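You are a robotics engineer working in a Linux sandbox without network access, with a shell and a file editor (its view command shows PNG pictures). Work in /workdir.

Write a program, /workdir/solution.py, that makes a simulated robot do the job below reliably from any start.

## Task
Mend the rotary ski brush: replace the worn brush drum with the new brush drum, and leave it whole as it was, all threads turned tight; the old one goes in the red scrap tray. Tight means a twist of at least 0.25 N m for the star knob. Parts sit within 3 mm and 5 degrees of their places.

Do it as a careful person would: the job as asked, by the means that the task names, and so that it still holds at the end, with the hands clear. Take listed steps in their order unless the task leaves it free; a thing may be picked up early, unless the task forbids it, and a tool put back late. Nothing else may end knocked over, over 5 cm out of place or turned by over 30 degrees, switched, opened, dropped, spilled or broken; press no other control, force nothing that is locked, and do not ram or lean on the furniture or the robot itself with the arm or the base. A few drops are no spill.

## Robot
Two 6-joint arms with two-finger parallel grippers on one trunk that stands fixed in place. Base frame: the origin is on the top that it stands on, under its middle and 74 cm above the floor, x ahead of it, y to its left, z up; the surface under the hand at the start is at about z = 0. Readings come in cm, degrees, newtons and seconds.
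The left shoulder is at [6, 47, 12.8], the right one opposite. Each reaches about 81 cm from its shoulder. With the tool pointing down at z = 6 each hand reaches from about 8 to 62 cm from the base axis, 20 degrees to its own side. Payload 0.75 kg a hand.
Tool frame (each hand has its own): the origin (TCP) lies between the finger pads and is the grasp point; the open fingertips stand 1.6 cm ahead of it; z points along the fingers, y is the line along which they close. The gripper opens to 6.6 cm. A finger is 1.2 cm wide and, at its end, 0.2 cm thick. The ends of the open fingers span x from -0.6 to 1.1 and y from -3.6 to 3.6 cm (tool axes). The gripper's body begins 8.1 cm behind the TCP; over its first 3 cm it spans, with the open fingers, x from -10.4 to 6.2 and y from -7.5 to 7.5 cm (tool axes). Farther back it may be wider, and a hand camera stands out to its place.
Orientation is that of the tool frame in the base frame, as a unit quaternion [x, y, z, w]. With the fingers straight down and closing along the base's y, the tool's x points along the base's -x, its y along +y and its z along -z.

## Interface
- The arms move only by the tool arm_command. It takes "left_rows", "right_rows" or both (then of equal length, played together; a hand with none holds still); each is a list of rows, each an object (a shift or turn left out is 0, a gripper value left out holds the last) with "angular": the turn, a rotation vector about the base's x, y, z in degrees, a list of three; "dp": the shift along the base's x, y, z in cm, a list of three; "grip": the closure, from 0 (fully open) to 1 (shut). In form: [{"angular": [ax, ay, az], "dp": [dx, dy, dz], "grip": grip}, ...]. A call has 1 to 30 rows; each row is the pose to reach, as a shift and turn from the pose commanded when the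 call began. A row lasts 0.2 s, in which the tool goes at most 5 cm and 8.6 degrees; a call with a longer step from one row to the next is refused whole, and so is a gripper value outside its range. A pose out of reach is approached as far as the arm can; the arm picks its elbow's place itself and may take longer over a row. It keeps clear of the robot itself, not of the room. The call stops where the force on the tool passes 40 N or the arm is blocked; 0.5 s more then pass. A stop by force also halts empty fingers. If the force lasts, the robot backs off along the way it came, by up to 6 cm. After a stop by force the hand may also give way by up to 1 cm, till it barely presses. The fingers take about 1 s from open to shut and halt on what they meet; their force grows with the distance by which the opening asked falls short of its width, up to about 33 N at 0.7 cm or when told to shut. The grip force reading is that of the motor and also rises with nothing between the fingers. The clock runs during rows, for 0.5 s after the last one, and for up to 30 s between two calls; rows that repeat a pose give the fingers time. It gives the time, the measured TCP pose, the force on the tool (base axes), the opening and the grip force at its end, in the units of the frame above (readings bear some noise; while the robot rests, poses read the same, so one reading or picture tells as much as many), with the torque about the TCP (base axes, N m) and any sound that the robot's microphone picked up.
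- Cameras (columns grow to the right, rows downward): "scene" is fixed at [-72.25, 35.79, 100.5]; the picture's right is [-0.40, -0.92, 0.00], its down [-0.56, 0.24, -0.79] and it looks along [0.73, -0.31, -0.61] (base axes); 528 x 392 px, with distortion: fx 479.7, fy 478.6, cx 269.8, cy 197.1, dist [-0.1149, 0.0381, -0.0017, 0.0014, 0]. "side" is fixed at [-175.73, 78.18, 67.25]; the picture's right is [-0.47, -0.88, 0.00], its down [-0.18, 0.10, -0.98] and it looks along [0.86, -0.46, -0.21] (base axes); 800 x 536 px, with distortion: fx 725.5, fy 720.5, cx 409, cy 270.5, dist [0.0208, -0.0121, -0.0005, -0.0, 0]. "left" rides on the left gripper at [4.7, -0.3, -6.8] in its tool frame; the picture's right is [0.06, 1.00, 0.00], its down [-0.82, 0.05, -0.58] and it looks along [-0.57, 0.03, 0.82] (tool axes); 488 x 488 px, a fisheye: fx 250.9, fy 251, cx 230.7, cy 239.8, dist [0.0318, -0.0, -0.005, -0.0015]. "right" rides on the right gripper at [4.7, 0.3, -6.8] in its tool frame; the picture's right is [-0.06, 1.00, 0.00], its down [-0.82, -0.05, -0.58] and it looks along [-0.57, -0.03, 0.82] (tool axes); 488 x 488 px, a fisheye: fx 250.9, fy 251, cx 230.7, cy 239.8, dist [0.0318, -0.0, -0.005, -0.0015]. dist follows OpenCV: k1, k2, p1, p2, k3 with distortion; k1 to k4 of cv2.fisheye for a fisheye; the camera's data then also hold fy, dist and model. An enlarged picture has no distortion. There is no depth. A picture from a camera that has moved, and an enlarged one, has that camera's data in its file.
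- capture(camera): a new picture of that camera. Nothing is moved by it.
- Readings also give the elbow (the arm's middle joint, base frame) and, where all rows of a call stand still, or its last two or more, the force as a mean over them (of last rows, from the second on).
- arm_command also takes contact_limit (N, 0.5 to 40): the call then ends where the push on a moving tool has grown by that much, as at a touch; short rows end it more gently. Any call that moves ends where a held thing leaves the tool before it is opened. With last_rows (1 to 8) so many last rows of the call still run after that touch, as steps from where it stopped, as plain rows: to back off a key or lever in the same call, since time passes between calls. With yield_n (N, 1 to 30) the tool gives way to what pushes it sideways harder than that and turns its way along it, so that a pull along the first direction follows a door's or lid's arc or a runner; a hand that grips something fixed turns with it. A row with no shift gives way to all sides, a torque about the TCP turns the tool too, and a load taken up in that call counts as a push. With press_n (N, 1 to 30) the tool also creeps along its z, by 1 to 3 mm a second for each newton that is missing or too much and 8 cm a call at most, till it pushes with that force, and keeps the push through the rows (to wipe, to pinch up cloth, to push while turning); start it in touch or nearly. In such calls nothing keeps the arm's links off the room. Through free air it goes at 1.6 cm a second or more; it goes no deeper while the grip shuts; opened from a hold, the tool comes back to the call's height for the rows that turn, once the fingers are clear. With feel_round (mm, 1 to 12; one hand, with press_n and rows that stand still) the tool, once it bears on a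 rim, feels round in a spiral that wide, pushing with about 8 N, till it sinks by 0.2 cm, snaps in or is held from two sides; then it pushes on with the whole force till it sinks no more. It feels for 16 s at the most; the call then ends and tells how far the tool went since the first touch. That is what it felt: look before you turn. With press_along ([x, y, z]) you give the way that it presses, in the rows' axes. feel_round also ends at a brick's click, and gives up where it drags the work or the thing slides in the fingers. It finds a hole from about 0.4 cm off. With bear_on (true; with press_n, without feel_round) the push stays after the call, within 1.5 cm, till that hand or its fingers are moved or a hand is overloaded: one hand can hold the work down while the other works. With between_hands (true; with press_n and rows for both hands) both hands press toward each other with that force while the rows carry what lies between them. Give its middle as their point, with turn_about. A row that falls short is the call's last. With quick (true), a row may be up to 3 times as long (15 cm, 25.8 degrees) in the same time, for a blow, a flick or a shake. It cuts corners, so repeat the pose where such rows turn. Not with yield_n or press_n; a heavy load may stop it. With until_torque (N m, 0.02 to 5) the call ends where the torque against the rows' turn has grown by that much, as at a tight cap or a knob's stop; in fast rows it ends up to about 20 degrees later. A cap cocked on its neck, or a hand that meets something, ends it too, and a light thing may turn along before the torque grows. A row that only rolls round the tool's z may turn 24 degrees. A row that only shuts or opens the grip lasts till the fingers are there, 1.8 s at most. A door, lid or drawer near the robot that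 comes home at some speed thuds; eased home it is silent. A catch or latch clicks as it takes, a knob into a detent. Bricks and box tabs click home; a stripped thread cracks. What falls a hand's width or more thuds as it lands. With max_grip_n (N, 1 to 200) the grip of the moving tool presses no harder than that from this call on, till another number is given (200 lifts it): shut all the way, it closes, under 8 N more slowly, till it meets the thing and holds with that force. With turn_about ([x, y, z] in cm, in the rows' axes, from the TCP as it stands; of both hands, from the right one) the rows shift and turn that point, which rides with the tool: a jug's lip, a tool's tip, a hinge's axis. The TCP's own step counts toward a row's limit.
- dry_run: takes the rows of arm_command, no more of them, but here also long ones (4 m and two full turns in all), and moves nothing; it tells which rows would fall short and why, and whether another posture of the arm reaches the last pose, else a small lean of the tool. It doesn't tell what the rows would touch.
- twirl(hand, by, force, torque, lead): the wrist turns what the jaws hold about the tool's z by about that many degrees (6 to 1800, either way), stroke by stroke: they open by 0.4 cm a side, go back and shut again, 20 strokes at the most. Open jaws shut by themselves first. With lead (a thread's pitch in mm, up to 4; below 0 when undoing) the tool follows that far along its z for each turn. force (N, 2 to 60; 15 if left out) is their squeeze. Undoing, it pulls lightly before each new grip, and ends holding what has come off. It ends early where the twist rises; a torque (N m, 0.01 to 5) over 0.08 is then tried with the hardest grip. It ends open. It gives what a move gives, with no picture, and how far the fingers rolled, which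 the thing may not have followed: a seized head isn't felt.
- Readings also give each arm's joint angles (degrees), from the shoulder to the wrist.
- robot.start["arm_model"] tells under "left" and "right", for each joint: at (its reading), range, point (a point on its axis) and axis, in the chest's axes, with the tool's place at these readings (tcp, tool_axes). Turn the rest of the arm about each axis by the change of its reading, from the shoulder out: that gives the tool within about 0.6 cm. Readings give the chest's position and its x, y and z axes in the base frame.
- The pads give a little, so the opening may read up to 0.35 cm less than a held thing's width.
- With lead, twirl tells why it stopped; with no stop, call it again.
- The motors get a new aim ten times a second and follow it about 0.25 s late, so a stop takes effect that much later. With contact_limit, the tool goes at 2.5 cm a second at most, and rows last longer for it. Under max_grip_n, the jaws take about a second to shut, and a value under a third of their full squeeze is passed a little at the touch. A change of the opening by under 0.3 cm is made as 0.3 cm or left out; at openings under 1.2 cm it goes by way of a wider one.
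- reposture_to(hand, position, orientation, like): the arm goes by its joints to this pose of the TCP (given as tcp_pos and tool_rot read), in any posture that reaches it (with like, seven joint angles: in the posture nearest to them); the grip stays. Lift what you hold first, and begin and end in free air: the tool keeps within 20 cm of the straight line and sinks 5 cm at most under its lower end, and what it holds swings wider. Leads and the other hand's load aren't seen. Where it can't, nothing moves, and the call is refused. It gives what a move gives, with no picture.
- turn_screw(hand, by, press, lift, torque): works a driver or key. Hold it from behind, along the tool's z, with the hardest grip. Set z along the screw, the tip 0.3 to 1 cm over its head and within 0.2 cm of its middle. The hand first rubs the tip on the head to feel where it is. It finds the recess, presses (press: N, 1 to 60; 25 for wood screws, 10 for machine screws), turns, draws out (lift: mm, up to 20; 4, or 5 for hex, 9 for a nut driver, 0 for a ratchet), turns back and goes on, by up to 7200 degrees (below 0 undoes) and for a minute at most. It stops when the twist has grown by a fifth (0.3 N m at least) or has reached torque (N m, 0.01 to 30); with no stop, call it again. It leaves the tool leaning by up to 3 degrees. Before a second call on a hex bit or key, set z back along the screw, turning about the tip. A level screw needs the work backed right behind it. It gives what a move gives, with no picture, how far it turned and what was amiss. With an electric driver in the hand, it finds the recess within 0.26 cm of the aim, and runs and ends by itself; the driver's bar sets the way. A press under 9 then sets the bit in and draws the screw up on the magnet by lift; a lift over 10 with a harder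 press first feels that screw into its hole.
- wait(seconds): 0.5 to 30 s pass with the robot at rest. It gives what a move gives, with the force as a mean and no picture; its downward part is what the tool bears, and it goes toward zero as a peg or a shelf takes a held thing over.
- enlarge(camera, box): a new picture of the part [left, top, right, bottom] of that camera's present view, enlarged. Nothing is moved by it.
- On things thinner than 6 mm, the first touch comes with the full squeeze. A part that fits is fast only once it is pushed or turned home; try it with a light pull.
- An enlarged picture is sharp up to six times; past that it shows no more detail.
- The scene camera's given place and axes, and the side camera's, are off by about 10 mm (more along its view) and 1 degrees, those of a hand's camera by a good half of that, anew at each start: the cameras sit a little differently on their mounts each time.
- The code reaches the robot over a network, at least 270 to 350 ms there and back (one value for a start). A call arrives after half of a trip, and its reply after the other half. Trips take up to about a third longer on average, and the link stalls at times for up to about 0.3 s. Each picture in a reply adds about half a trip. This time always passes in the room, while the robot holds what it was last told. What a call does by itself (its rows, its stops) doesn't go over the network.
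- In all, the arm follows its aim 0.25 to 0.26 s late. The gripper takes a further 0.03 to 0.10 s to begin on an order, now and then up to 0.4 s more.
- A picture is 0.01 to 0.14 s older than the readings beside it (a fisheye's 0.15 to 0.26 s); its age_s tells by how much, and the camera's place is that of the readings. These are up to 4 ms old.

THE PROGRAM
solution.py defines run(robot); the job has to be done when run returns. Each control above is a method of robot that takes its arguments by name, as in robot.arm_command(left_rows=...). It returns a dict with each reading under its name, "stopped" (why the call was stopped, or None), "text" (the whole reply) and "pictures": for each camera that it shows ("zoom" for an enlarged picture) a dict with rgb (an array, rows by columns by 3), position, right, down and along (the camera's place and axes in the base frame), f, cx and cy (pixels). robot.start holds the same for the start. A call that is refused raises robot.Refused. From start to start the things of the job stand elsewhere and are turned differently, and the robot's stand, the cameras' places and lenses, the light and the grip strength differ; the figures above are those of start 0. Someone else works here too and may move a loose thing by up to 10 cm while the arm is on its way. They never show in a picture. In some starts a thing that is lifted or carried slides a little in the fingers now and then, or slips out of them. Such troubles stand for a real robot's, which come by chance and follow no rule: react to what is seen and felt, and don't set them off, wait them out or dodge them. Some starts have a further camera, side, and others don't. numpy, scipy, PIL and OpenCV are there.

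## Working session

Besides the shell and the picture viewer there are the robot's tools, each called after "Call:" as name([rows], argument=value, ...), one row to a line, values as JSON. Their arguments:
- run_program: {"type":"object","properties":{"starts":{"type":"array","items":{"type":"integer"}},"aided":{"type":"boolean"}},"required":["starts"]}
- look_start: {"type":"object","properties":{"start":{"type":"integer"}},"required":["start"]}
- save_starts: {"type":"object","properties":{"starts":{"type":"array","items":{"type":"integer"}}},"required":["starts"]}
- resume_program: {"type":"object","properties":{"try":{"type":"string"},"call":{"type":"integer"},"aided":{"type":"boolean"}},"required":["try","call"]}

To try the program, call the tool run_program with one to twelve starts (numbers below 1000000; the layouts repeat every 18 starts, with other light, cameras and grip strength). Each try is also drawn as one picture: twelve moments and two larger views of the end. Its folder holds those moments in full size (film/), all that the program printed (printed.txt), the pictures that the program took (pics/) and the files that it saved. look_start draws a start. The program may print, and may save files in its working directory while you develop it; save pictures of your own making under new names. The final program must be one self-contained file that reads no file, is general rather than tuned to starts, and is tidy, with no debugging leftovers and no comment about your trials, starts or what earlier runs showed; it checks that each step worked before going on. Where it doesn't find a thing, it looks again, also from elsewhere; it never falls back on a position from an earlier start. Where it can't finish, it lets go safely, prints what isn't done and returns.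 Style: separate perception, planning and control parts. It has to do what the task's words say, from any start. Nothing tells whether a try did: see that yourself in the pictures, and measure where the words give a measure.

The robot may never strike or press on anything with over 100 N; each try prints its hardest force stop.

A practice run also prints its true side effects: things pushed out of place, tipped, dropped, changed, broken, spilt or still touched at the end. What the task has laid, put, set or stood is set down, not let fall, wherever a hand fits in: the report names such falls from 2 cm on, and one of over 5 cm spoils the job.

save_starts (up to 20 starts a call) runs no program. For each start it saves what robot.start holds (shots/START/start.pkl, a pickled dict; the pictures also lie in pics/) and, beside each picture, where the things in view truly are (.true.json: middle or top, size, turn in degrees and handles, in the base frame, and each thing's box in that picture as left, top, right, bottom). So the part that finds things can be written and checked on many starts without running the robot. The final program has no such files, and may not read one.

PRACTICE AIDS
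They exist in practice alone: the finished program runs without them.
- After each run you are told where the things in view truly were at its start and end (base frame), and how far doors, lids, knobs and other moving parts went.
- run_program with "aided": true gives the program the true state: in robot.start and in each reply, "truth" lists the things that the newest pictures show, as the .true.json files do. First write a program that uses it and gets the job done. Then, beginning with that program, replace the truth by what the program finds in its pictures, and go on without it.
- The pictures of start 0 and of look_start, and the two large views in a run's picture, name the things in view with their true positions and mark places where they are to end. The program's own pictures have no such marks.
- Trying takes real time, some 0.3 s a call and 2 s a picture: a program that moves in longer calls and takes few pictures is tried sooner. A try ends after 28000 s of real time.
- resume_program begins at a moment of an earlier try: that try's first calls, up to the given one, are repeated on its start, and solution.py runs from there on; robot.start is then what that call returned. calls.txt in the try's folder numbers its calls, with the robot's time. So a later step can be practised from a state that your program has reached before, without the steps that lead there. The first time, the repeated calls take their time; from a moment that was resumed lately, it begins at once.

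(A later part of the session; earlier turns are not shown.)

```bash
cd /workdir; python3 -c "
import json,pickle
for s in range(18):
    d=pickle.load(open(f'shots/{s}/start.pkl','rb'))
    print(s, list(d['pictures'].keys()), d['pictures']['scene']['position'], d['pictures']['scene']['rgb'].shape, d['pictures']['scene']['f'],d['left_tcp_pos'],d['right_tcp_pos'])
    t=json.load(open(f'shots/{s}/pics/000_scene.true.json'))
    for o in (t if isinstance(t,list) else t['things']): print('   ',o)
"
```

```text
0 ['scene', 'right', 'left', 'side'] [-72.25  35.79 100.5 ] (392, 528, 3) 479.7 [29.28, 41.2, 30.92] [33.08, -45.22, 31.47]
    {'name': 'new brush drum', 'centre': [12.2, 0.0, 3.5], 'size': [5.4, 5.3, 7.0], 'yaw': -148.0, 'tilt': 0, 'foot_top_z': [0.0, 7.0], 'box': [254, 253, 274, 283]}
    {'name': 'clamp disc', 'centre': [3.5, -16.3, 10.4], 'size': [4.4, 4.4, 1.2], 'yaw': -45.0, 'tilt': 0, 'foot_top_z': [9.8, 11.0], 'box': [334, 249, 343, 260]}
    {'name': 'dust guard', 'centre': [4.4, -15.4, 7.8], 'size': [7.8, 5.4, 9.2], 'yaw': -45.0, 'tilt': 0, 'foot_top_z': [3.2, 12.4], 'box': [318, 240, 340, 283]}
    {'name': 'star knob', 'centre': [3.5, -16.3, 13.5], 'size': [4.2, 3.6, 2.3], 'yaw': -45.0, 'tilt': 0, 'foot_top_z': [12.4, 14.7], 'box': [327, 236, 344, 251]}
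    {'name': 'worn brush drum', 'centre': [3.5, -16.3, 6.3], 'size': [5.4, 5.3, 7.0], 'yaw': -45.0, 'tilt': 0, 'foot_top_z': [2.8, 9.8], 'box': [331, 253, 344, 279]}
    {'name': 'scrap', 'top': [31.1, -26.8, 0.4], 'size': [13.4, 11.4], 'yaw': 177.0}
    {'name': 'red scrap tray', 'centre': [31.1, -26.8, 1.5], 'size': [14.0, 12.0, 3.0], 'yaw': 177.0, 'tilt': 0, 'foot_top_z': [0.0, 3.0], 'box': [292, 192, 344, 228]}
1 ['scene', 'right', 'left', 'side'] [  5.79 -64.63 101.16] (392, 528, 3) 479.7 [30.04, 46.96, 32.44] [30.0, -47.02, 31.79]
    {'name': 'new brush drum', 'centre': [32.2, -25.2, 3.5], 'size': [5.4, 5.3, 7.0], 'yaw': 38.0, 'tilt': 0, 'foot_top_z': [0.0, 7.0], 'box': [358, 216, 380, 240]}
    {'name': 'clamp disc', 'centre': [7.1, -12.7, 10.4], 'size': [4.4, 4.4, 1.2], 'yaw': -45.0, 'tilt': 0, 'foot_top_z': [9.8, 11.0], 'box': [248, 174, 263, 187]}
    {'name': 'dust guard', 'centre': [7.9, -11.9, 7.8], 'size': [7.8, 5.4, 9.2], 'yaw': -45.0, 'tilt': 0, 'foot_top_z': [3.2, 12.4], 'box': [243, 160, 275, 203]}
    {'name': 'star knob', 'centre': [7.1, -12.7, 13.5], 'size': [4.2, 3.6, 2.3], 'yaw': -45.0, 'tilt': 0, 'foot_top_z': [12.4, 14.7], 'box': [248, 159, 266, 178]}
    {'name': 'worn brush drum', 'centre': [7.1, -12.7, 6.3], 'size': [5.4, 5.3, 7.0], 'yaw': -45.0, 'tilt': 0, 'foot_top_z': [2.8, 9.8], 'box': [245, 174, 268, 202]}
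    {'name': 'scrap', 'top': [19.6, -33.8, 0.4], 'size': [13.4, 11.4], 'yaw': -115.0}
    {'name': 'red scrap tray', 'centre': [19.6, -33.8, 1.5], 'size': [14.0, 12.0, 3.0], 'yaw': -115.0, 'tilt': 0, 'foot_top_z': [0.0, 3.0], 'box': [286, 239, 349, 315]}
2 ['scene', 'right', 'left', 'side'] [ 25.74 -81.23  88.9 ] (392, 528, 3) 399.8 [30.03, 47.05, 32.43] [29.02, -30.24, 33.21]
    {'name': 'new brush drum', 'centre': [49.7, -30.4, 3.5], 'size': [5.4, 5.3, 7.0], 'yaw': 180.0, 'tilt': 0, 'foot_top_z': [0.0, 7.0], 'box': [376, 299, 405, 333]}
    {'name': 'clamp disc', 'centre': [10.6, -16.3, 10.4], 'size': [4.4, 4.4, 1.2], 'yaw': -45.0, 'tilt': 0, 'foot_top_z': [9.8, 11.0], 'box': [226, 240, 239, 250]}
    {'name': 'dust guard', 'centre': [11.5, -15.4, 7.8], 'size': [7.8, 5.4, 9.2], 'yaw': -45.0, 'tilt': 0, 'foot_top_z': [3.2, 12.4], 'box': [224, 229, 251, 270]}
    {'name': 'star knob', 'centre': [10.6, -16.3, 13.5], 'size': [4.2, 3.6, 2.3], 'yaw': -45.0, 'tilt': 0, 'foot_top_z': [12.4, 14.7], 'box': [225, 226, 242, 241]}
    {'name': 'worn brush drum', 'centre': [10.6, -16.3, 6.3], 'size': [5.4, 5.3, 7.0], 'yaw': -45.0, 'tilt': 0, 'foot_top_z': [2.8, 9.8], 'box': [225, 242, 242, 268]}
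    {'name': 'scrap', 'top': [34.3, -25.2, 0.4], 'size': [13.4, 11.4], 'yaw': 67.0}
    {'name': 'red scrap tray', 'centre': [34.3, -25.2, 1.5], 'size': [14.0, 12.0, 3.0], 'yaw': 67.0, 'tilt': 0, 'foot_top_z': [0.0, 3.0], 'box': [293, 267, 356, 331]}
    {'name': 'brush stand', 'centre': [10.6, -16.3, 6.6], 'size': [14.0, 11.0, 13.2], 'yaw': -45.0, 'tilt': 0, 'foot_top_z': [0.0, 13.2], 'box': [207, 247, 269, 293]}
    {'name': 'leaflet', 'centre': [56.9, -8.5, 13.3], 'size': [42.0, 19.3, 26.5], 'yaw': -54.0, 'tilt': 0, 'foot_top_z': [0.0, 26.5], 'box': [332, 134, 518, 330]}
3 ['scene', 'right', 'left', 'side'] [-128.22   -7.53  112.86] (392, 528, 3) 479.7 [29.29, 41.15, 32.37] [28.38, -35.51, 27.31]
    {'name': 'new brush drum', 'centre': [16.2, -36.3, 3.5], 'size': [5.4, 5.3, 7.0], 'yaw': 112.0, 'tilt': 0, 'foot_top_z': [0.0, 7.0], 'box': [332, 210, 347, 232]}
    {'name': 'clamp disc', 'centre': [3.5, -16.3, 10.4], 'size': [4.4, 4.4, 1.2], 'yaw': -45.0, 'tilt': 0, 'foot_top_z': [9.8, 11.0], 'box': [285, 226, 295, 233]}
    {'name': 'dust guard', 'centre': [4.4, -15.4, 7.8], 'size': [7.8, 5.4, 9.2], 'yaw': -45.0, 'tilt': 0, 'foot_top_z': [3.2, 12.4], 'box': [278, 220, 298, 250]}
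    {'name': 'star knob', 'centre': [3.5, -16.3, 13.5], 'size': [4.2, 3.6, 2.3], 'yaw': -45.0, 'tilt': 0, 'foot_top_z': [12.4, 14.7], 'box': [283, 215, 295, 225]}
    {'name': 'worn brush drum', 'centre': [3.5, -16.3, 6.3], 'size': [5.4, 5.3, 7.0], 'yaw': -45.0, 'tilt': 0, 'foot_top_z': [2.8, 9.8], 'box': [283, 228, 296, 248]}
    {'name': 'scrap', 'top': [24.4, -24.6, 0.4], 'size': [13.4, 11.4], 'yaw': 66.0}
    {'name': 'red scrap tray', 'centre': [24.4, -24.6, 1.5], 'size': [14.0, 12.0, 3.0], 'yaw': 66.0, 'tilt': 0, 'foot_top_z': [0.0, 3.0], 'box': [286, 199, 327, 228]}
    {'name': 'leaflet', 'centre': [41.3, -4.0, 13.3], 'size': [42.0, 19.3, 26.5], 'yaw': -38.0, 'tilt': 0, 'foot_top_z': [0.0, 26.5], 'box': [204, 116, 301, 224]}
    {'name': 'brush stand', 'centre': [3.5, -16.3, 6.6], 'size': [14.0, 11.0, 13.2], 'yaw': -45.0, 'tilt': 0, 'foot_top_z': [0.0, 13.2], 'box': [265, 236, 313, 266]}
4 ['scene', 'right', 'left', 'side'] [-60.79   2.05  68.91] (392, 528, 3) 372.1 [29.32, 41.19, 32.35] [32.69, -49.94, 30.09]
    {'name': 'new brush drum', 'centre': [17.5, -20.1, 3.5], 'size': [5.4, 5.3, 7.0], 'yaw': 9.0, 'tilt': 0, 'foot_top_z': [0.0, 7.0], 'box': [319, 229, 340, 247]}
    {'name': 'clamp disc', 'centre': [3.5, -16.3, 10.4], 'size': [4.4, 4.4, 1.2], 'yaw': -45.0, 'tilt': 0, 'foot_top_z': [9.8, 11.0], 'box': [324, 256, 338, 267]}
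    {'name': 'dust guard', 'centre': [4.4, -15.4, 7.8], 'size': [7.8, 5.4, 9.2], 'yaw': -45.0, 'tilt': 0, 'foot_top_z': [3.2, 12.4], 'box': [310, 247, 340, 292]}
    {'name': 'star knob', 'centre': [3.5, -16.3, 13.5], 'size': [4.2, 3.6, 2.3], 'yaw': -45.0, 'tilt': 0, 'foot_top_z': [12.4, 14.7], 'box': [320, 241, 339, 257]}
    {'name': 'worn brush drum', 'centre': [3.5, -16.3, 6.3], 'size': [5.4, 5.3, 7.0], 'yaw': -45.0, 'tilt': 0, 'foot_top_z': [2.8, 9.8], 'box': [320, 261, 339, 289]}
    {'name': 'scrap', 'top': [52.3, -27.9, 0.4], 'size': [13.4, 11.4], 'yaw': 60.0}
    {'name': 'red scrap tray', 'centre': [52.3, -27.9, 1.5], 'size': [14.0, 12.0, 3.0], 'yaw': 60.0, 'tilt': 0, 'foot_top_z': [0.0, 3.0], 'box': [306, 173, 351, 202]}
    {'name': 'leaflet', 'centre': [32.8, 7.0, 13.3], 'size': [42.0, 19.3, 26.5], 'yaw': -36.0, 'tilt': 0, 'foot_top_z': [0.0, 26.5], 'box': [156, 125, 291, 279]}
5 ['scene', 'right', 'left', 'side'] [-94.57 -10.69  86.11] (392, 528, 3) 479.7 [29.99, 47.01, 32.41] [22.82, -35.13, 37.18]
    {'name': 'new brush drum', 'centre': [25.4, -36.1, 3.5], 'size': [5.4, 5.3, 7.0], 'yaw': 178.0, 'tilt': 0, 'foot_top_z': [0.0, 7.0], 'box': [376, 220, 396, 248]}
    {'name': 'clamp disc', 'centre': [10.6, -16.3, 10.4], 'size': [4.4, 4.4, 1.2], 'yaw': -45.0, 'tilt': 0, 'foot_top_z': [9.8, 11.0], 'box': [315, 239, 330, 247]}
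    {'name': 'dust guard', 'centre': [11.5, -15.4, 7.8], 'size': [7.8, 5.4, 9.2], 'yaw': -45.0, 'tilt': 0, 'foot_top_z': [3.2, 12.4], 'box': [305, 230, 333, 269]}
    {'name': 'star knob', 'centre': [10.6, -16.3, 13.5], 'size': [4.2, 3.6, 2.3], 'yaw': -45.0, 'tilt': 0, 'foot_top_z': [12.4, 14.7], 'box': [314, 223, 330, 237]}
    {'name': 'worn brush drum', 'centre': [10.6, -16.3, 6.3], 'size': [5.4, 5.3, 7.0], 'yaw': -45.0, 'tilt': 0, 'foot_top_z': [2.8, 9.8], 'box': [312, 241, 331, 268]}
    {'name': 'scrap', 'top': [32.5, -18.4, 0.4], 'size': [13.4, 11.4], 'yaw': 20.0}
    {'name': 'red scrap tray', 'centre': [32.5, -18.4, 1.5], 'size': [14.0, 12.0, 3.0], 'yaw': 20.0, 'tilt': 0, 'foot_top_z': [0.0, 3.0], 'box': [302, 207, 352, 240]}
    {'name': 'brush stand', 'centre': [10.6, -16.3, 6.6], 'size': [14.0, 11.0, 13.2], 'yaw': -45.0, 'tilt': 0, 'foot_top_z': [0.0, 13.2], 'box': [287, 254, 351, 291]}
6 ['scene', 'right', 'left', 'side'] [ 27.92 -96.67  68.43] (392, 528, 3) 479.7 [30.02, 47.07, 32.42] [26.74, -38.56, 37.98]
    {'name': 'new brush drum', 'centre': [55.6, -25.6, 3.5], 'size': [5.4, 5.3, 7.0], 'yaw': 0.0, 'tilt': 0, 'foot_top_z': [0.0, 7.0], 'box': [361, 240, 392, 282]}
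    {'name': 'clamp disc', 'centre': [10.6, -16.3, 10.4], 'size': [4.4, 4.4, 1.2], 'yaw': -45.0, 'tilt': 0, 'foot_top_z': [9.8, 11.0], 'box': [139, 215, 158, 226]}
    {'name': 'dust guard', 'centre': [11.5, -15.4, 7.8], 'size': [7.8, 5.4, 9.2], 'yaw': -45.0, 'tilt': 0, 'foot_top_z': [3.2, 12.4], 'box': [136, 204, 174, 255]}
    {'name': 'star knob', 'centre': [10.6, -16.3, 13.5], 'size': [4.2, 3.6, 2.3], 'yaw': -45.0, 'tilt': 0, 'foot_top_z': [12.4, 14.7], 'box': [137, 195, 159, 213]}
    {'name': 'worn brush drum', 'centre': [10.6, -16.3, 6.3], 'size': [5.4, 5.3, 7.0], 'yaw': -45.0, 'tilt': 0, 'foot_top_z': [2.8, 9.8], 'box': [138, 220, 163, 254]}
    {'name': 'scrap', 'top': [39.5, -21.8, 0.4], 'size': [13.4, 11.4], 'yaw': -160.0}
    {'name': 'red scrap tray', 'centre': [39.5, -21.8, 1.5], 'size': [14.0, 12.0, 3.0], 'yaw': -160.0, 'tilt': 0, 'foot_top_z': [0.0, 3.0], 'box': [253, 232, 337, 293]}
7 ['scene', 'right', 'left', 'side'] [-52.41  -7.26  94.06] (392, 528, 3) 351.5 [30.01, 46.91, 32.4] [28.09, -42.29, 34.77]
    {'name': 'new brush drum', 'centre': [15.4, -35.8, 3.5], 'size': [5.4, 5.3, 7.0], 'yaw': 41.0, 'tilt': 0, 'foot_top_z': [0.0, 7.0], 'box': [341, 241, 361, 266]}
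    {'name': 'clamp disc', 'centre': [10.6, -16.3, 10.4], 'size': [4.4, 4.4, 1.2], 'yaw': -45.0, 'tilt': 0, 'foot_top_z': [9.8, 11.0], 'box': [288, 252, 299, 262]}
    {'name': 'dust guard', 'centre': [11.5, -15.4, 7.8], 'size': [7.8, 5.4, 9.2], 'yaw': -45.0, 'tilt': 0, 'foot_top_z': [3.2, 12.4], 'box': [278, 243, 302, 278]}
    {'name': 'star knob', 'centre': [10.6, -16.3, 13.5], 'size': [4.2, 3.6, 2.3], 'yaw': -45.0, 'tilt': 0, 'foot_top_z': [12.4, 14.7], 'box': [285, 240, 299, 254]}
    {'name': 'worn brush drum', 'centre': [10.6, -16.3, 6.3], 'size': [5.4, 5.3, 7.0], 'yaw': -45.0, 'tilt': 0, 'foot_top_z': [2.8, 9.8], 'box': [285, 253, 301, 276]}
    {'name': 'scrap', 'top': [33.3, -10.6, 0.4], 'size': [13.4, 11.4], 'yaw': -18.0}
8 ['scene', 'right', 'left', 'side'] [-53.78  -2.29  86.58] (392, 528, 3) 360.9 [30.03, 46.93, 32.43] [25.29, -33.43, 35.93]
    {'name': 'new brush drum', 'centre': [15.8, -29.5, 3.5], 'size': [5.4, 5.3, 7.0], 'yaw': -105.0, 'tilt': 0, 'foot_top_z': [0.0, 7.0], 'box': [338, 238, 359, 266]}
    {'name': 'clamp disc', 'centre': [10.6, -16.3, 10.4], 'size': [4.4, 4.4, 1.2], 'yaw': -45.0, 'tilt': 0, 'foot_top_z': [9.8, 11.0], 'box': [305, 248, 316, 258]}
    {'name': 'dust guard', 'centre': [11.5, -15.4, 7.8], 'size': [7.8, 5.4, 9.2], 'yaw': -45.0, 'tilt': 0, 'foot_top_z': [3.2, 12.4], 'box': [292, 239, 319, 276]}
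    {'name': 'star knob', 'centre': [10.6, -16.3, 13.5], 'size': [4.2, 3.6, 2.3], 'yaw': -45.0, 'tilt': 0, 'foot_top_z': [12.4, 14.7], 'box': [301, 236, 317, 249]}
    {'name': 'worn brush drum', 'centre': [10.6, -16.3, 6.3], 'size': [5.4, 5.3, 7.0], 'yaw': -45.0, 'tilt': 0, 'foot_top_z': [2.8, 9.8], 'box': [300, 251, 317, 275]}
    {'name': 'scrap', 'top': [37.4, -26.5, 0.4], 'size': [13.4, 11.4], 'yaw': -165.0}
    {'name': 'red scrap tray', 'centre': [37.4, -26.5, 1.5], 'size': [14.0, 12.0, 3.0], 'yaw': -165.0, 'tilt': 0, 'foot_top_z': [0.0, 3.0], 'box': [303, 191, 349, 228]}
    {'name': 'brush stand', 'centre': [10.6, -16.3, 6.6], 'size': [14.0, 11.0, 13.2], 'yaw': -45.0, 'tilt': 0, 'foot_top_z': [0.0, 13.2], 'box': [276, 256, 334, 298]}
9 ['scene', 'right', 'left', 'side'] [-55.57  12.57  74.86] (392, 528, 3) 353.8 [30.02, 46.92, 32.42] [29.31, -37.65, 27.3]
    {'name': 'new brush drum', 'centre': [46.7, -31.5, 3.5], 'size': [5.4, 5.3, 7.0], 'yaw': 107.0, 'tilt': 0, 'foot_top_z': [0.0, 7.0], 'box': [332, 181, 349, 203]}
    {'name': 'clamp disc', 'centre': [10.6, -16.3, 10.4], 'size': [4.4, 4.4, 1.2], 'yaw': -45.0, 'tilt': 0, 'foot_top_z': [9.8, 11.0], 'box': [331, 245, 342, 256]}
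    {'name': 'dust guard', 'centre': [11.5, -15.4, 7.8], 'size': [7.8, 5.4, 9.2], 'yaw': -45.0, 'tilt': 0, 'foot_top_z': [3.2, 12.4], 'box': [317, 237, 342, 277]}
    {'name': 'star knob', 'centre': [10.6, -16.3, 13.5], 'size': [4.2, 3.6, 2.3], 'yaw': -45.0, 'tilt': 0, 'foot_top_z': [12.4, 14.7], 'box': [327, 232, 343, 245]}
    {'name': 'worn brush drum', 'centre': [10.6, -16.3, 6.3], 'size': [5.4, 5.3, 7.0], 'yaw': -45.0, 'tilt': 0, 'foot_top_z': [2.8, 9.8], 'box': [328, 250, 343, 274]}
    {'name': 'scrap', 'top': [33.0, -19.4, 0.4], 'size': [13.4, 11.4], 'yaw': 17.0}
    {'name': 'red scrap tray', 'centre': [33.0, -19.4, 1.5], 'size': [14.0, 12.0, 3.0], 'yaw': 17.0, 'tilt': 0, 'foot_top_z': [0.0, 3.0], 'box': [303, 204, 345, 243]}
    {'name': 'brush stand', 'centre': [10.6, -16.3, 6.6], 'size': [14.0, 11.0, 13.2], 'yaw': -45.0, 'tilt': 0, 'foot_top_z': [0.0, 13.2], 'box': [301, 258, 358, 299]}
10 ['scene', 'right', 'left', 'side'] [-123.83   13.3   109.89] (392, 528, 3) 479.7 [30.01, 46.96, 31.63] [36.54, -46.67, 32.2]
    {'name': 'new brush drum', 'centre': [54.5, -29.7, 3.5], 'size': [5.4, 5.3, 7.0], 'yaw': 87.0, 'tilt': 0, 'foot_top_z': [0.0, 7.0], 'box': [315, 194, 327, 212]}
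    {'name': 'clamp disc', 'centre': [10.6, -16.3, 10.4], 'size': [4.4, 4.4, 1.2], 'yaw': -45.0, 'tilt': 0, 'foot_top_z': [9.8, 11.0], 'box': [307, 248, 317, 256]}
    {'name': 'dust guard', 'centre': [11.5, -15.4, 7.8], 'size': [7.8, 5.4, 9.2], 'yaw': -45.0, 'tilt': 0, 'foot_top_z': [3.2, 12.4], 'box': [299, 243, 319, 273]}
    {'name': 'star knob', 'centre': [10.6, -16.3, 13.5], 'size': [4.2, 3.6, 2.3], 'yaw': -45.0, 'tilt': 0, 'foot_top_z': [12.4, 14.7], 'box': [306, 238, 317, 248]}
    {'name': 'worn brush drum', 'centre': [10.6, -16.3, 6.3], 'size': [5.4, 5.3, 7.0], 'yaw': -45.0, 'tilt': 0, 'foot_top_z': [2.8, 9.8], 'box': [306, 251, 319, 272]}
    {'name': 'scrap', 'top': [29.5, -37.1, 0.4], 'size': [13.4, 11.4], 'yaw': -179.0}
    {'name': 'red scrap tray', 'centre': [29.5, -37.1, 1.5], 'size': [14.0, 12.0, 3.0], 'yaw': -179.0, 'tilt': 0, 'foot_top_z': [0.0, 3.0], 'box': [333, 224, 372, 251]}
11 ['scene', 'right', 'left', 'side'] [-45.6   -0.4   89.95] (392, 528, 3) 386.1 [29.29, 41.17, 30.79] [32.52, -36.45, 31.3]
    {'name': 'new brush drum', 'centre': [40.0, -30.8, 3.5], 'size': [5.4, 5.3, 7.0], 'yaw': 134.0, 'tilt': 0, 'foot_top_z': [0.0, 7.0], 'box': [339, 170, 359, 196]}
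    {'name': 'clamp disc', 'centre': [3.5, -16.3, 10.4], 'size': [4.4, 4.4, 1.2], 'yaw': -45.0, 'tilt': 0, 'foot_top_z': [9.8, 11.0], 'box': [321, 269, 333, 282]}
    {'name': 'dust guard', 'centre': [4.4, -15.4, 7.8], 'size': [7.8, 5.4, 9.2], 'yaw': -45.0, 'tilt': 0, 'foot_top_z': [3.2, 12.4], 'box': [305, 257, 336, 300]}
    {'name': 'star knob', 'centre': [3.5, -16.3, 13.5], 'size': [4.2, 3.6, 2.3], 'yaw': -45.0, 'tilt': 0, 'foot_top_z': [12.4, 14.7], 'box': [316, 256, 334, 273]}
    {'name': 'worn brush drum', 'centre': [3.5, -16.3, 6.3], 'size': [5.4, 5.3, 7.0], 'yaw': -45.0, 'tilt': 0, 'foot_top_z': [2.8, 9.8], 'box': [314, 273, 334, 297]}
    {'name': 'scrap', 'top': [21.9, -27.8, 0.4], 'size': [13.4, 11.4], 'yaw': 92.0}
    {'name': 'red scrap tray', 'centre': [21.9, -27.8, 1.5], 'size': [14.0, 12.0, 3.0], 'yaw': 92.0, 'tilt': 0, 'foot_top_z': [0.0, 3.0], 'box': [323, 212, 380, 253]}
    {'name': 'leaflet', 'centre': [50.4, -10.2, 13.3], 'size': [42.0, 19.3, 26.5], 'yaw': -43.0, 'tilt': 0, 'foot_top_z': [0.0, 26.5], 'box': [217, 71, 339, 220]}
12 ['scene', 'right', 'left', 'side'] [-95.    -1.47 146.91] (392, 528, 3) 479.7 [30.03, 47.0, 32.42] [36.82, -44.46, 27.23]
    {'name': 'new brush drum', 'centre': [28.7, -13.3, 3.5], 'size': [5.4, 5.3, 7.0], 'yaw': 94.0, 'tilt': 0, 'foot_top_z': [0.0, 7.0], 'box': [291, 206, 305, 226]}
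    {'name': 'clamp disc', 'centre': [10.6, -16.3, 10.4], 'size': [4.4, 4.4, 1.2], 'yaw': -45.0, 'tilt': 0, 'foot_top_z': [9.8, 11.0], 'box': [306, 240, 314, 247]}
    {'name': 'dust guard', 'centre': [11.5, -15.4, 7.8], 'size': [7.8, 5.4, 9.2], 'yaw': -45.0, 'tilt': 0, 'foot_top_z': [3.2, 12.4], 'box': [297, 231, 317, 260]}
    {'name': 'star knob', 'centre': [10.6, -16.3, 13.5], 'size': [4.2, 3.6, 2.3], 'yaw': -45.0, 'tilt': 0, 'foot_top_z': [12.4, 14.7], 'box': [304, 229, 315, 241]}
    {'name': 'worn brush drum', 'centre': [10.6, -16.3, 6.3], 'size': [5.4, 5.3, 7.0], 'yaw': -45.0, 'tilt': 0, 'foot_top_z': [2.8, 9.8], 'box': [302, 241, 316, 259]}
    {'name': 'scrap', 'top': [33.2, -28.0, 0.4], 'size': [13.4, 11.4], 'yaw': -155.0}
    {'name': 'red scrap tray', 'centre': [33.2, -28.0, 1.5], 'size': [14.0, 12.0, 3.0], 'yaw': -155.0, 'tilt': 0, 'foot_top_z': [0.0, 3.0], 'box': [313, 194, 353, 228]}
13 ['scene', 'right', 'left', 'side'] [-53.86  15.4   77.46] (392, 528, 3) 352.3 [30.01, 46.9, 32.38] [27.49, -31.6, 35.39]
    {'name': 'new brush drum', 'centre': [48.0, -27.9, 3.5], 'size': [5.4, 5.3, 7.0], 'yaw': 111.0, 'tilt': 0, 'foot_top_z': [0.0, 7.0], 'box': [319, 176, 333, 198]}
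    {'name': 'clamp disc', 'centre': [10.6, -16.3, 10.4], 'size': [4.4, 4.4, 1.2], 'yaw': -45.0, 'tilt': 0, 'foot_top_z': [9.8, 11.0], 'box': [332, 243, 342, 254]}
    {'name': 'dust guard', 'centre': [11.5, -15.4, 7.8], 'size': [7.8, 5.4, 9.2], 'yaw': -45.0, 'tilt': 0, 'foot_top_z': [3.2, 12.4], 'box': [317, 235, 341, 275]}
    {'name': 'star knob', 'centre': [10.6, -16.3, 13.5], 'size': [4.2, 3.6, 2.3], 'yaw': -45.0, 'tilt': 0, 'foot_top_z': [12.4, 14.7], 'box': [327, 230, 343, 244]}
    {'name': 'worn brush drum', 'centre': [10.6, -16.3, 6.3], 'size': [5.4, 5.3, 7.0], 'yaw': -45.0, 'tilt': 0, 'foot_top_z': [2.8, 9.8], 'box': [328, 248, 343, 273]}
    {'name': 'scrap', 'top': [23.4, -30.3, 0.4], 'size': [13.4, 11.4], 'yaw': -27.0}
    {'name': 'red scrap tray', 'centre': [23.4, -30.3, 1.5], 'size': [14.0, 12.0, 3.0], 'yaw': -27.0, 'tilt': 0, 'foot_top_z': [0.0, 3.0], 'box': [339, 213, 378, 253]}
    {'name': 'brush stand', 'centre': [10.6, -16.3, 6.6], 'size': [14.0, 11.0, 13.2], 'yaw': -45.0, 'tilt': 0, 'foot_top_z': [0.0, 13.2], 'box': [302, 255, 357, 296]}
14 ['scene', 'right', 'left', 'side'] [-112.89   41.2   116.22] (392, 528, 3) 479.7 [30.0, 47.03, 32.42] [40.47, -44.04, 27.23]
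    {'name': 'new brush drum', 'centre': [21.9, -6.1, 3.5], 'size': [5.4, 5.3, 7.0], 'yaw': 61.0, 'tilt': 0, 'foot_top_z': [0.0, 7.0], 'box': [220, 233, 234, 254]}
    {'name': 'clamp disc', 'centre': [10.6, -16.3, 10.4], 'size': [4.4, 4.4, 1.2], 'yaw': -45.0, 'tilt': 0, 'foot_top_z': [9.8, 11.0], 'box': [264, 235, 272, 244]}
    {'name': 'dust guard', 'centre': [11.5, -15.4, 7.8], 'size': [7.8, 5.4, 9.2], 'yaw': -45.0, 'tilt': 0, 'foot_top_z': [3.2, 12.4], 'box': [254, 231, 271, 261]}
    {'name': 'star knob', 'centre': [10.6, -16.3, 13.5], 'size': [4.2, 3.6, 2.3], 'yaw': -45.0, 'tilt': 0, 'foot_top_z': [12.4, 14.7], 'box': [259, 226, 271, 236]}
    {'name': 'worn brush drum', 'centre': [10.6, -16.3, 6.3], 'size': [5.4, 5.3, 7.0], 'yaw': -45.0, 'tilt': 0, 'foot_top_z': [2.8, 9.8], 'box': [263, 239, 272, 259]}
    {'name': 'scrap', 'top': [25.4, -32.7, 0.4], 'size': [13.4, 11.4], 'yaw': 122.0}
    {'name': 'red scrap tray', 'centre': [25.4, -32.7, 1.5], 'size': [14.0, 12.0, 3.0], 'yaw': 122.0, 'tilt': 0, 'foot_top_z': [0.0, 3.0], 'box': [265, 210, 307, 241]}
    {'name': 'leaflet', 'centre': [57.7, -8.8, 13.3], 'size': [42.0, 19.3, 26.5], 'yaw': -47.0, 'tilt': 0, 'foot_top_z': [0.0, 26.5], 'box': [160, 127, 242, 234]}
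15 ['scene', 'right', 'left', 'side'] [-66.72   2.36 121.33] (392, 528, 3) 479.7 [30.03, 47.06, 32.42] [26.26, -36.06, 27.32]
    {'name': 'new brush drum', 'centre': [33.0, -26.3, 3.5], 'size': [5.4, 5.3, 7.0], 'yaw': -31.0, 'tilt': 0, 'foot_top_z': [0.0, 7.0], 'box': [351, 180, 370, 205]}
    {'name': 'clamp disc', 'centre': [7.1, -12.7, 10.4], 'size': [4.4, 4.4, 1.2], 'yaw': -45.0, 'tilt': 0, 'foot_top_z': [9.8, 11.0], 'box': [322, 246, 334, 256]}
    {'name': 'dust guard', 'centre': [7.9, -11.9, 7.8], 'size': [7.8, 5.4, 9.2], 'yaw': -45.0, 'tilt': 0, 'foot_top_z': [3.2, 12.4], 'box': [310, 234, 337, 272]}
    {'name': 'star knob', 'centre': [7.1, -12.7, 13.5], 'size': [4.2, 3.6, 2.3], 'yaw': -45.0, 'tilt': 0, 'foot_top_z': [12.4, 14.7], 'box': [319, 234, 334, 248]}
    {'name': 'worn brush drum', 'centre': [7.1, -12.7, 6.3], 'size': [5.4, 5.3, 7.0], 'yaw': -45.0, 'tilt': 0, 'foot_top_z': [2.8, 9.8], 'box': [318, 247, 335, 270]}
    {'name': 'scrap', 'top': [20.5, -33.1, 0.4], 'size': [13.4, 11.4], 'yaw': -32.0}
    {'name': 'red scrap tray', 'centre': [20.5, -33.1, 1.5], 'size': [14.0, 12.0, 3.0], 'yaw': -32.0, 'tilt': 0, 'foot_top_z': [0.0, 3.0], 'box': [359, 203, 413, 253]}
    {'name': 'brush stand', 'centre': [7.1, -12.7, 6.6], 'size': [14.0, 11.0, 13.2], 'yaw': -45.0, 'tilt': 0, 'foot_top_z': [0.0, 13.2], 'box': [293, 248, 352, 293]}
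    {'name': 'leaflet', 'centre': [39.1, 2.8, 13.3], 'size': [42.0, 19.3, 26.5], 'yaw': -34.0, 'tilt': 0, 'foot_top_z': [0.0, 26.5], 'box': [208, 85, 315, 241]}
16 ['scene', 'right', 'left', 'side'] [-96.48  27.41 152.28] (392, 528, 3) 479.7 [30.03, 47.09, 32.39] [30.46, -32.99, 35.53]
    {'name': 'new brush drum', 'centre': [6.1, -32.8, 3.5], 'size': [5.4, 5.3, 7.0], 'yaw': -57.0, 'tilt': 0, 'foot_top_z': [0.0, 7.0], 'box': [339, 236, 355, 257]}
    {'name': 'clamp disc', 'centre': [7.1, -12.7, 10.4], 'size': [4.4, 4.4, 1.2], 'yaw': -45.0, 'tilt': 0, 'foot_top_z': [9.8, 11.0], 'box': [298, 242, 305, 250]}
    {'name': 'dust guard', 'centre': [7.9, -11.9, 7.8], 'size': [7.8, 5.4, 9.2], 'yaw': -45.0, 'tilt': 0, 'foot_top_z': [3.2, 12.4], 'box': [288, 235, 305, 264]}
    {'name': 'star knob', 'centre': [7.1, -12.7, 13.5], 'size': [4.2, 3.6, 2.3], 'yaw': -45.0, 'tilt': 0, 'foot_top_z': [12.4, 14.7], 'box': [293, 234, 305, 244]}
    {'name': 'worn brush drum', 'centre': [7.1, -12.7, 6.3], 'size': [5.4, 5.3, 7.0], 'yaw': -45.0, 'tilt': 0, 'foot_top_z': [2.8, 9.8], 'box': [295, 244, 306, 262]}
    {'name': 'scrap', 'top': [26.9, -20.1, 0.4], 'size': [13.4, 11.4], 'yaw': -141.0}
    {'name': 'red scrap tray', 'centre': [26.9, -20.1, 1.5], 'size': [14.0, 12.0, 3.0], 'yaw': -141.0, 'tilt': 0, 'foot_top_z': [0.0, 3.0], 'box': [288, 201, 321, 235]}
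17 ['scene', 'right', 'left', 'side'] [-60.98   3.24  71.91] (392, 528, 3) 384.6 [30.01, 47.08, 31.26] [32.95, -45.53, 31.79]
    {'name': 'new brush drum', 'centre': [27.2, -15.3, 3.5], 'size': [5.4, 5.3, 7.0], 'yaw': 5.0, 'tilt': 0, 'foot_top_z': [0.0, 7.0], 'box': [305, 214, 325, 242]}
    {'name': 'clamp disc', 'centre': [10.6, -16.3, 10.4], 'size': [4.4, 4.4, 1.2], 'yaw': -45.0, 'tilt': 0, 'foot_top_z': [9.8, 11.0], 'box': [325, 243, 339, 253]}
    {'name': 'dust guard', 'centre': [11.5, -15.4, 7.8], 'size': [7.8, 5.4, 9.2], 'yaw': -45.0, 'tilt': 0, 'foot_top_z': [3.2, 12.4], 'box': [313, 234, 341, 276]}
    {'name': 'star knob', 'centre': [10.6, -16.3, 13.5], 'size': [4.2, 3.6, 2.3], 'yaw': -45.0, 'tilt': 0, 'foot_top_z': [12.4, 14.7], 'box': [322, 227, 339, 243]}
    {'name': 'worn brush drum', 'centre': [10.6, -16.3, 6.3], 'size': [5.4, 5.3, 7.0], 'yaw': -45.0, 'tilt': 0, 'foot_top_z': [2.8, 9.8], 'box': [322, 246, 340, 274]}
    {'name': 'scrap', 'top': [27.0, -37.8, 0.4], 'size': [13.4, 11.4], 'yaw': 24.0}
    {'name': 'red scrap tray', 'centre': [27.0, -37.8, 1.5], 'size': [14.0, 12.0, 3.0], 'yaw': 24.0, 'tilt': 0, 'foot_top_z': [0.0, 3.0], 'box': [358, 210, 417, 252]}
```

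```bash
cd /workdir; mkdir -p tmp; python3 -c "
import cv2,numpy as np
ims=[cv2.imread(f'shots/{s}/pics/000_scene.png') for s in range(18)]
for k in range(2):
    rows=[np.hstack(ims[k*9+r*3:k*9+r*3+3]) for r in range(3)]
    cv2.imwrite(f'tmp/scenes{k}.png',np.vstack(rows))
"
```

```text
(no output)
```

View /workdir/tmp/scenes0.png

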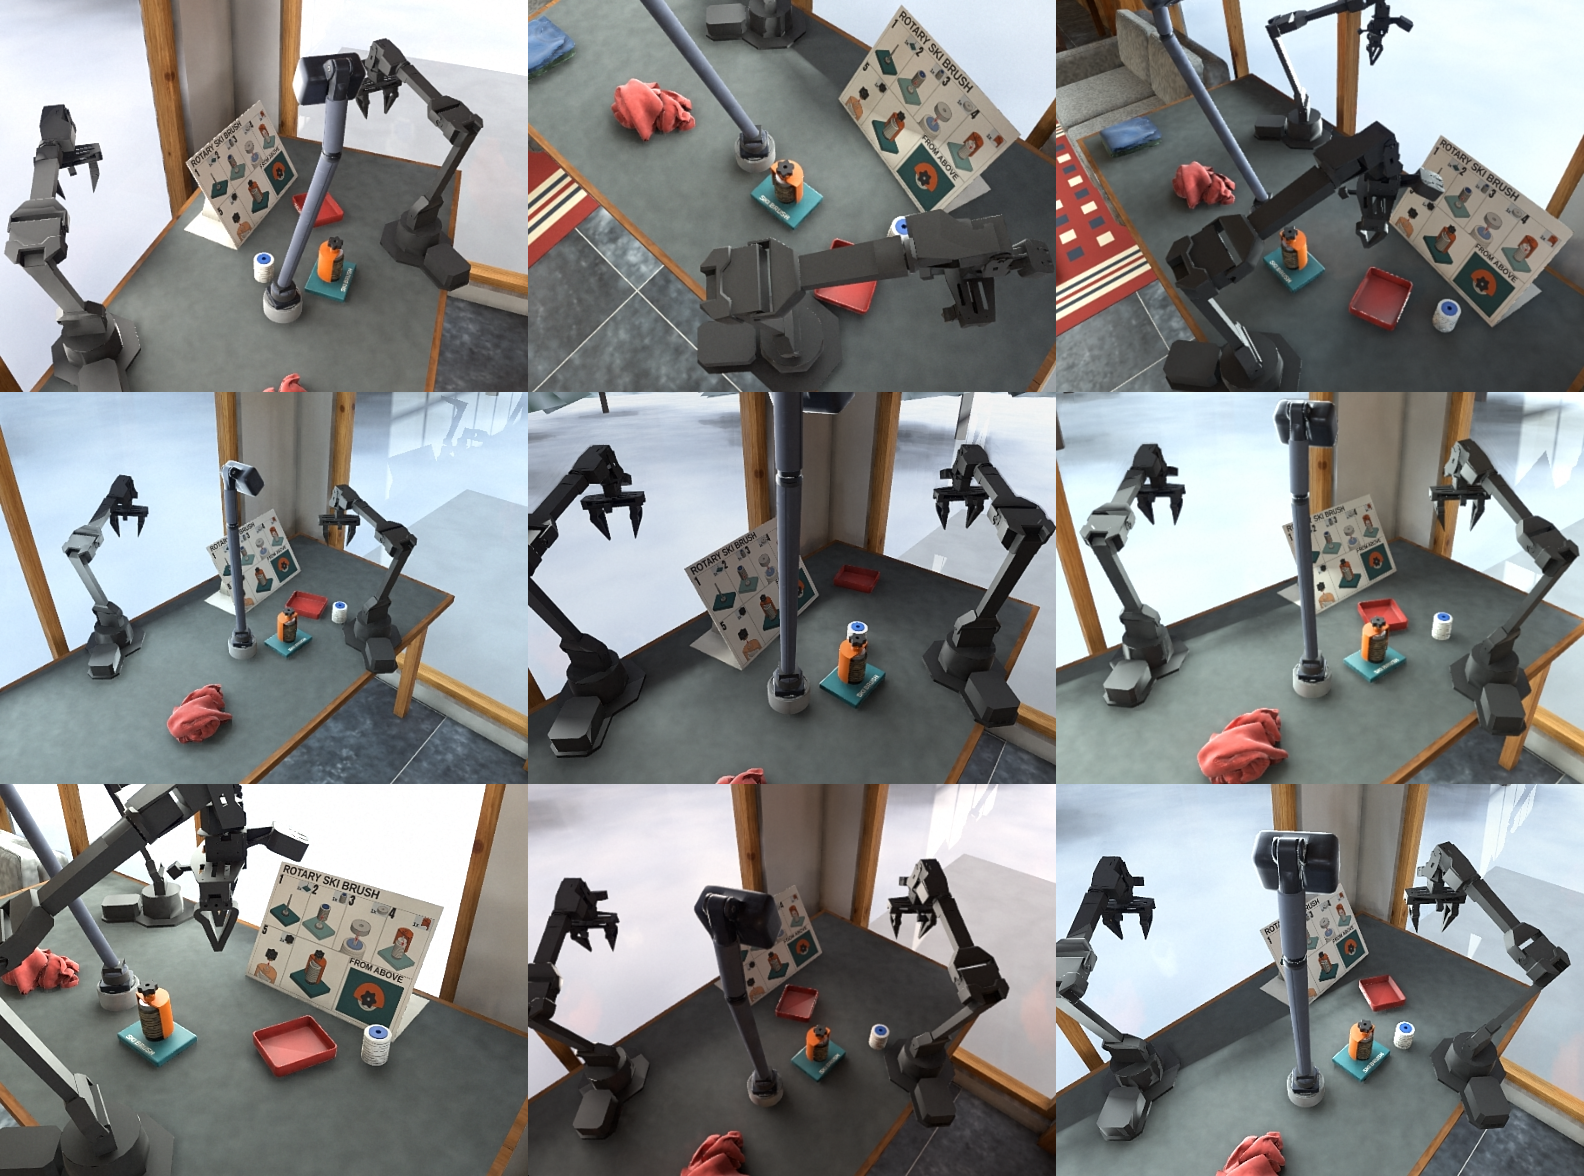

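View /workdir/tmp/scenes1.png

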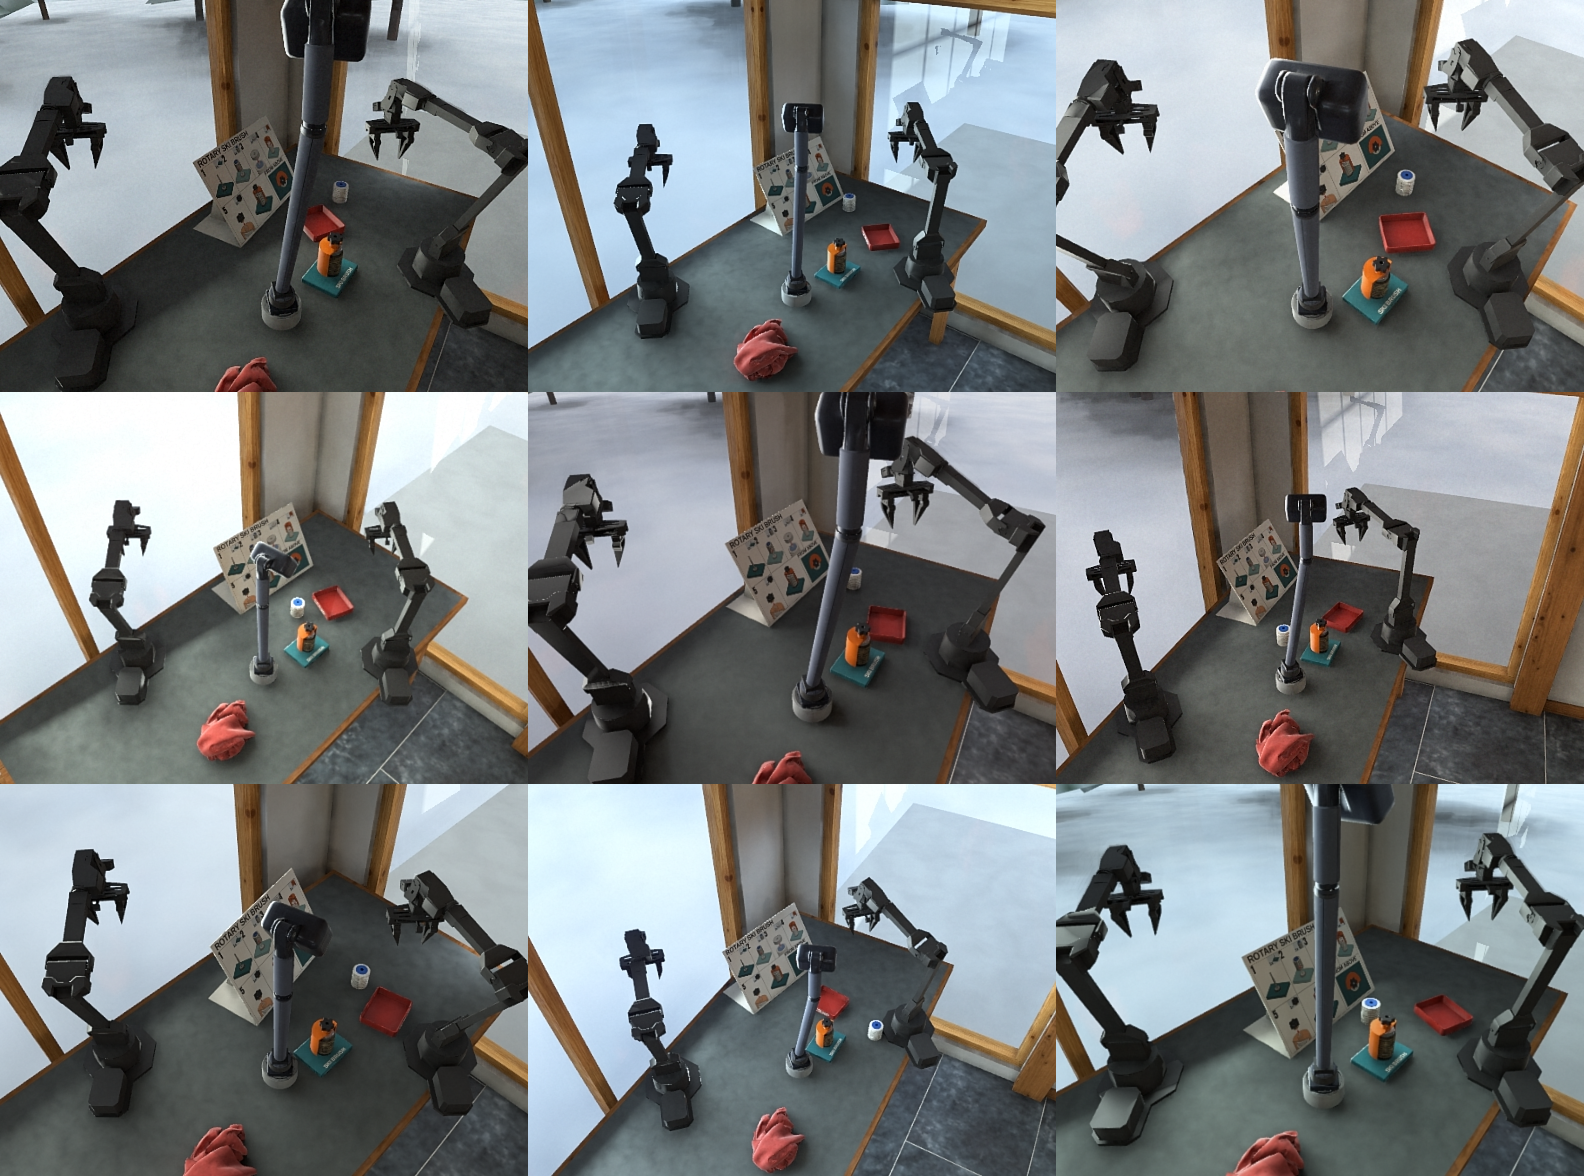

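```bash
cd /workdir; cat > solution.py <<'EOF'
import numpy as np, cv2, json
def run(robot):
    print([m for m in dir(robot) if not m.startswith('_')])
    print(robot.start.get('truth'))
    r = robot.enlarge(camera='scene', box=[240, 70, 460, 250])
    print(r['text']); print({k:(v if k!='rgb' else v.shape) for k,v in r['pictures']['zoom'].items()})
    r = robot.enlarge(camera='scene', box=[110, 185, 200, 295])
    r = robot.enlarge(camera='scene', box=[250, 70, 360, 170])
    r = robot.enlarge(camera='scene', box=[340, 85, 450, 185])
    r = robot.enlarge(camera='scene', box=[240, 130, 350, 230])
    r = robot.enlarge(camera='scene', box=[320, 160, 430, 260])
    r = robot.enlarge(camera='scene', box=[345, 230, 410, 295])
    r = robot.arm_command(right_rows=[{'dp':[0,0,1]}])
    print(r['text']); print(r.keys(), r['pictures'].keys())
    r = robot.capture(camera='right')
    print(r['text']); print(r.keys(), r['pictures'].keys())
    r = robot.dry_run(right_rows=[{'dp':[0,0,1]},{'dp':[100,0,1]}])
    print(r)
EOF
```

```text
(no output)
```

Call:
run_program(starts=[6], aided=true)

```text
start 6: the program ran to its end; ended at 6 s after 10 calls; force stops 0; side effects: none; picture: runs/003_start6/film.png
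truly, at the start (base frame, cm): new brush drum middle [55.6, -25.6, 3.5], turned 0.0 degrees; clamp disc middle [10.6, -16.3, 10.4], turned -45.0 degrees; dust guard middle [11.5, -15.4, 7.8], turned -45.0 degrees; star knob middle [10.6, -16.3, 13.5], turned -45.0 degrees; worn brush drum middle [10.6, -16.3, 6.3], turned -45.0 degrees; scrap top [39.5, -21.8, 0.4], turned -160.0 degrees; red scrap tray middle [39.5, -21.8, 1.5], turned -160.0 degrees
truly, at the end (base frame, cm): new brush drum middle [55.6, -25.6, 3.5], turned 0.0 degrees; clamp disc middle [10.6, -16.3, 10.4], turned -45.0 degrees; dust guard middle [11.5, -15.4, 7.8], turned -45.0 degrees; star knob middle [10.6, -16.3, 13.5], turned -45.0 degrees; worn brush drum middle [10.6, -16.3, 6.3], turned -45.0 degrees; scrap top [39.5, -21.8, 0.4], turned -160.0 degrees; red scrap tray middle [39.5, -21.8, 1.5], turned -160.0 degrees
e: [0.9, -0.7, 1.3]
left_wrist_torque: [0.02, 0.1, 0.02]
left_grip_width: 6.6
left_gripper_force: 0.1
left_joint angles: [-0.1, -19.1, 0.0, 91.0, 0.0, 109.0, -0.3]
left_elbow: [1.79, 47.0, 43.09]
right_tcp_pos: [26.6, -38.55, 38.77]
right_tool_rot: [-0.001, 1.0, -0.003, -0.011]
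right_wrist_force: [-5.5, -1.1, -5.6]
right_wrist_torque: [-0.01, -0.09, -0.07]
right_grip_width: 6.6
right_gripper_force: 0.1
right_joint angles: [22.2, -16.8, 0.0, 75.6, 0.2, 122.5, 22.1]
right_elbow: [3.29, -48.09, 43.18]
right joints allow a turn about the tool's z of: [150.0, -190.0]
chest position: [0.0, 0.0, 12.81]
chest axes: [[1.0, 0.0, 0.0], [0.0, 1.0, 0.0], [0.0, 0.0, 1.0]]
dict_keys(['stopped', 'text', 't', 'left_tcp_pos', 'left_tool_rot', 'left_wrist_force', 'left_wrist_torque', 'left_grip_width', 'left_gripper_force', 'left_joint angles', 'left_elbow', 'right_tcp_pos', 'right_tool_rot', 'right_wrist_force', 'right_wrist_torque', 'right_grip_width', 'right_gripper_force', 'right_joint angles', 'right_elbow', "right joints allow a turn about the tool's z of", 'chest position', 'chest axes', 'truth', 'pictures']) dict_keys([])
taken
dict_keys(['stopped', 'text', 'taken', 'truth', 'pictures']) dict_keys(['right'])
{'stopped': None, 'text': 'right hand would fall short: row 2 (row 2: joint 5 at its end (1 is at the shoulder); short by 90.1 cm and 0.0 degrees; no clear posture reaches the last pose from here)', 'right hand would fall short': 'row 2 (row 2: joint 5 at its end (1 is at the shoulder); short by 90.1 cm and 0.0 degrees; no clear posture reaches the last pose from here)', 'truth': [{'name': 'new brush drum', 'centre': [55.6, -25.6, 3.5], 'size': [5.4, 5.3, 7.0], 'yaw': 0.0, 'tilt': 0, 'foot_top_z': [0.0, 7.0]}, {'name': 'clamp disc', 'centre': [10.6, -16.3, 10.4], 'size': [4.4, 4.4, 1.2], 'yaw': -45.0, 'tilt': 0, 'foot_top_z': [9.8, 11.0]}, {'name': 'dust guard', 'centre': [11.5, -15.4, 7.8], 'size': [7.8, 5.4, 9.2], 'yaw': -45.0, 'tilt': 0, 'foot_top_z': [3.2, 12.4]}, {'name': 'star knob', 'centre': [10.6, -16.3, 13.5], 'size': [4.2, 3.6, 2.3], 'yaw':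 -45.0, 'tilt': 0, 'foot_top_z': [12.4, 14.7]}, {'name': 'worn brush drum', 'centre': [10.6, -16.3, 6.3], 'size': [5.4, 5.3, 7.0], 'yaw': -45.0, 'tilt': 0, 'foot_top_z': [2.8, 9.8]}, {'name': 'scrap', 'top': [39.5, -21.8, 0.4], 'size': [13.4, 11.4], 'yaw': -160.0}, {'name': 'red scrap tray', 'centre': [39.5, -21.8, 1.5], 'size': [14.0, 12.0, 3.0], 'yaw': -160.0, 'tilt': 0, 'foot_top_z': [0.0, 3.0]}], 'pictures': {}}
```

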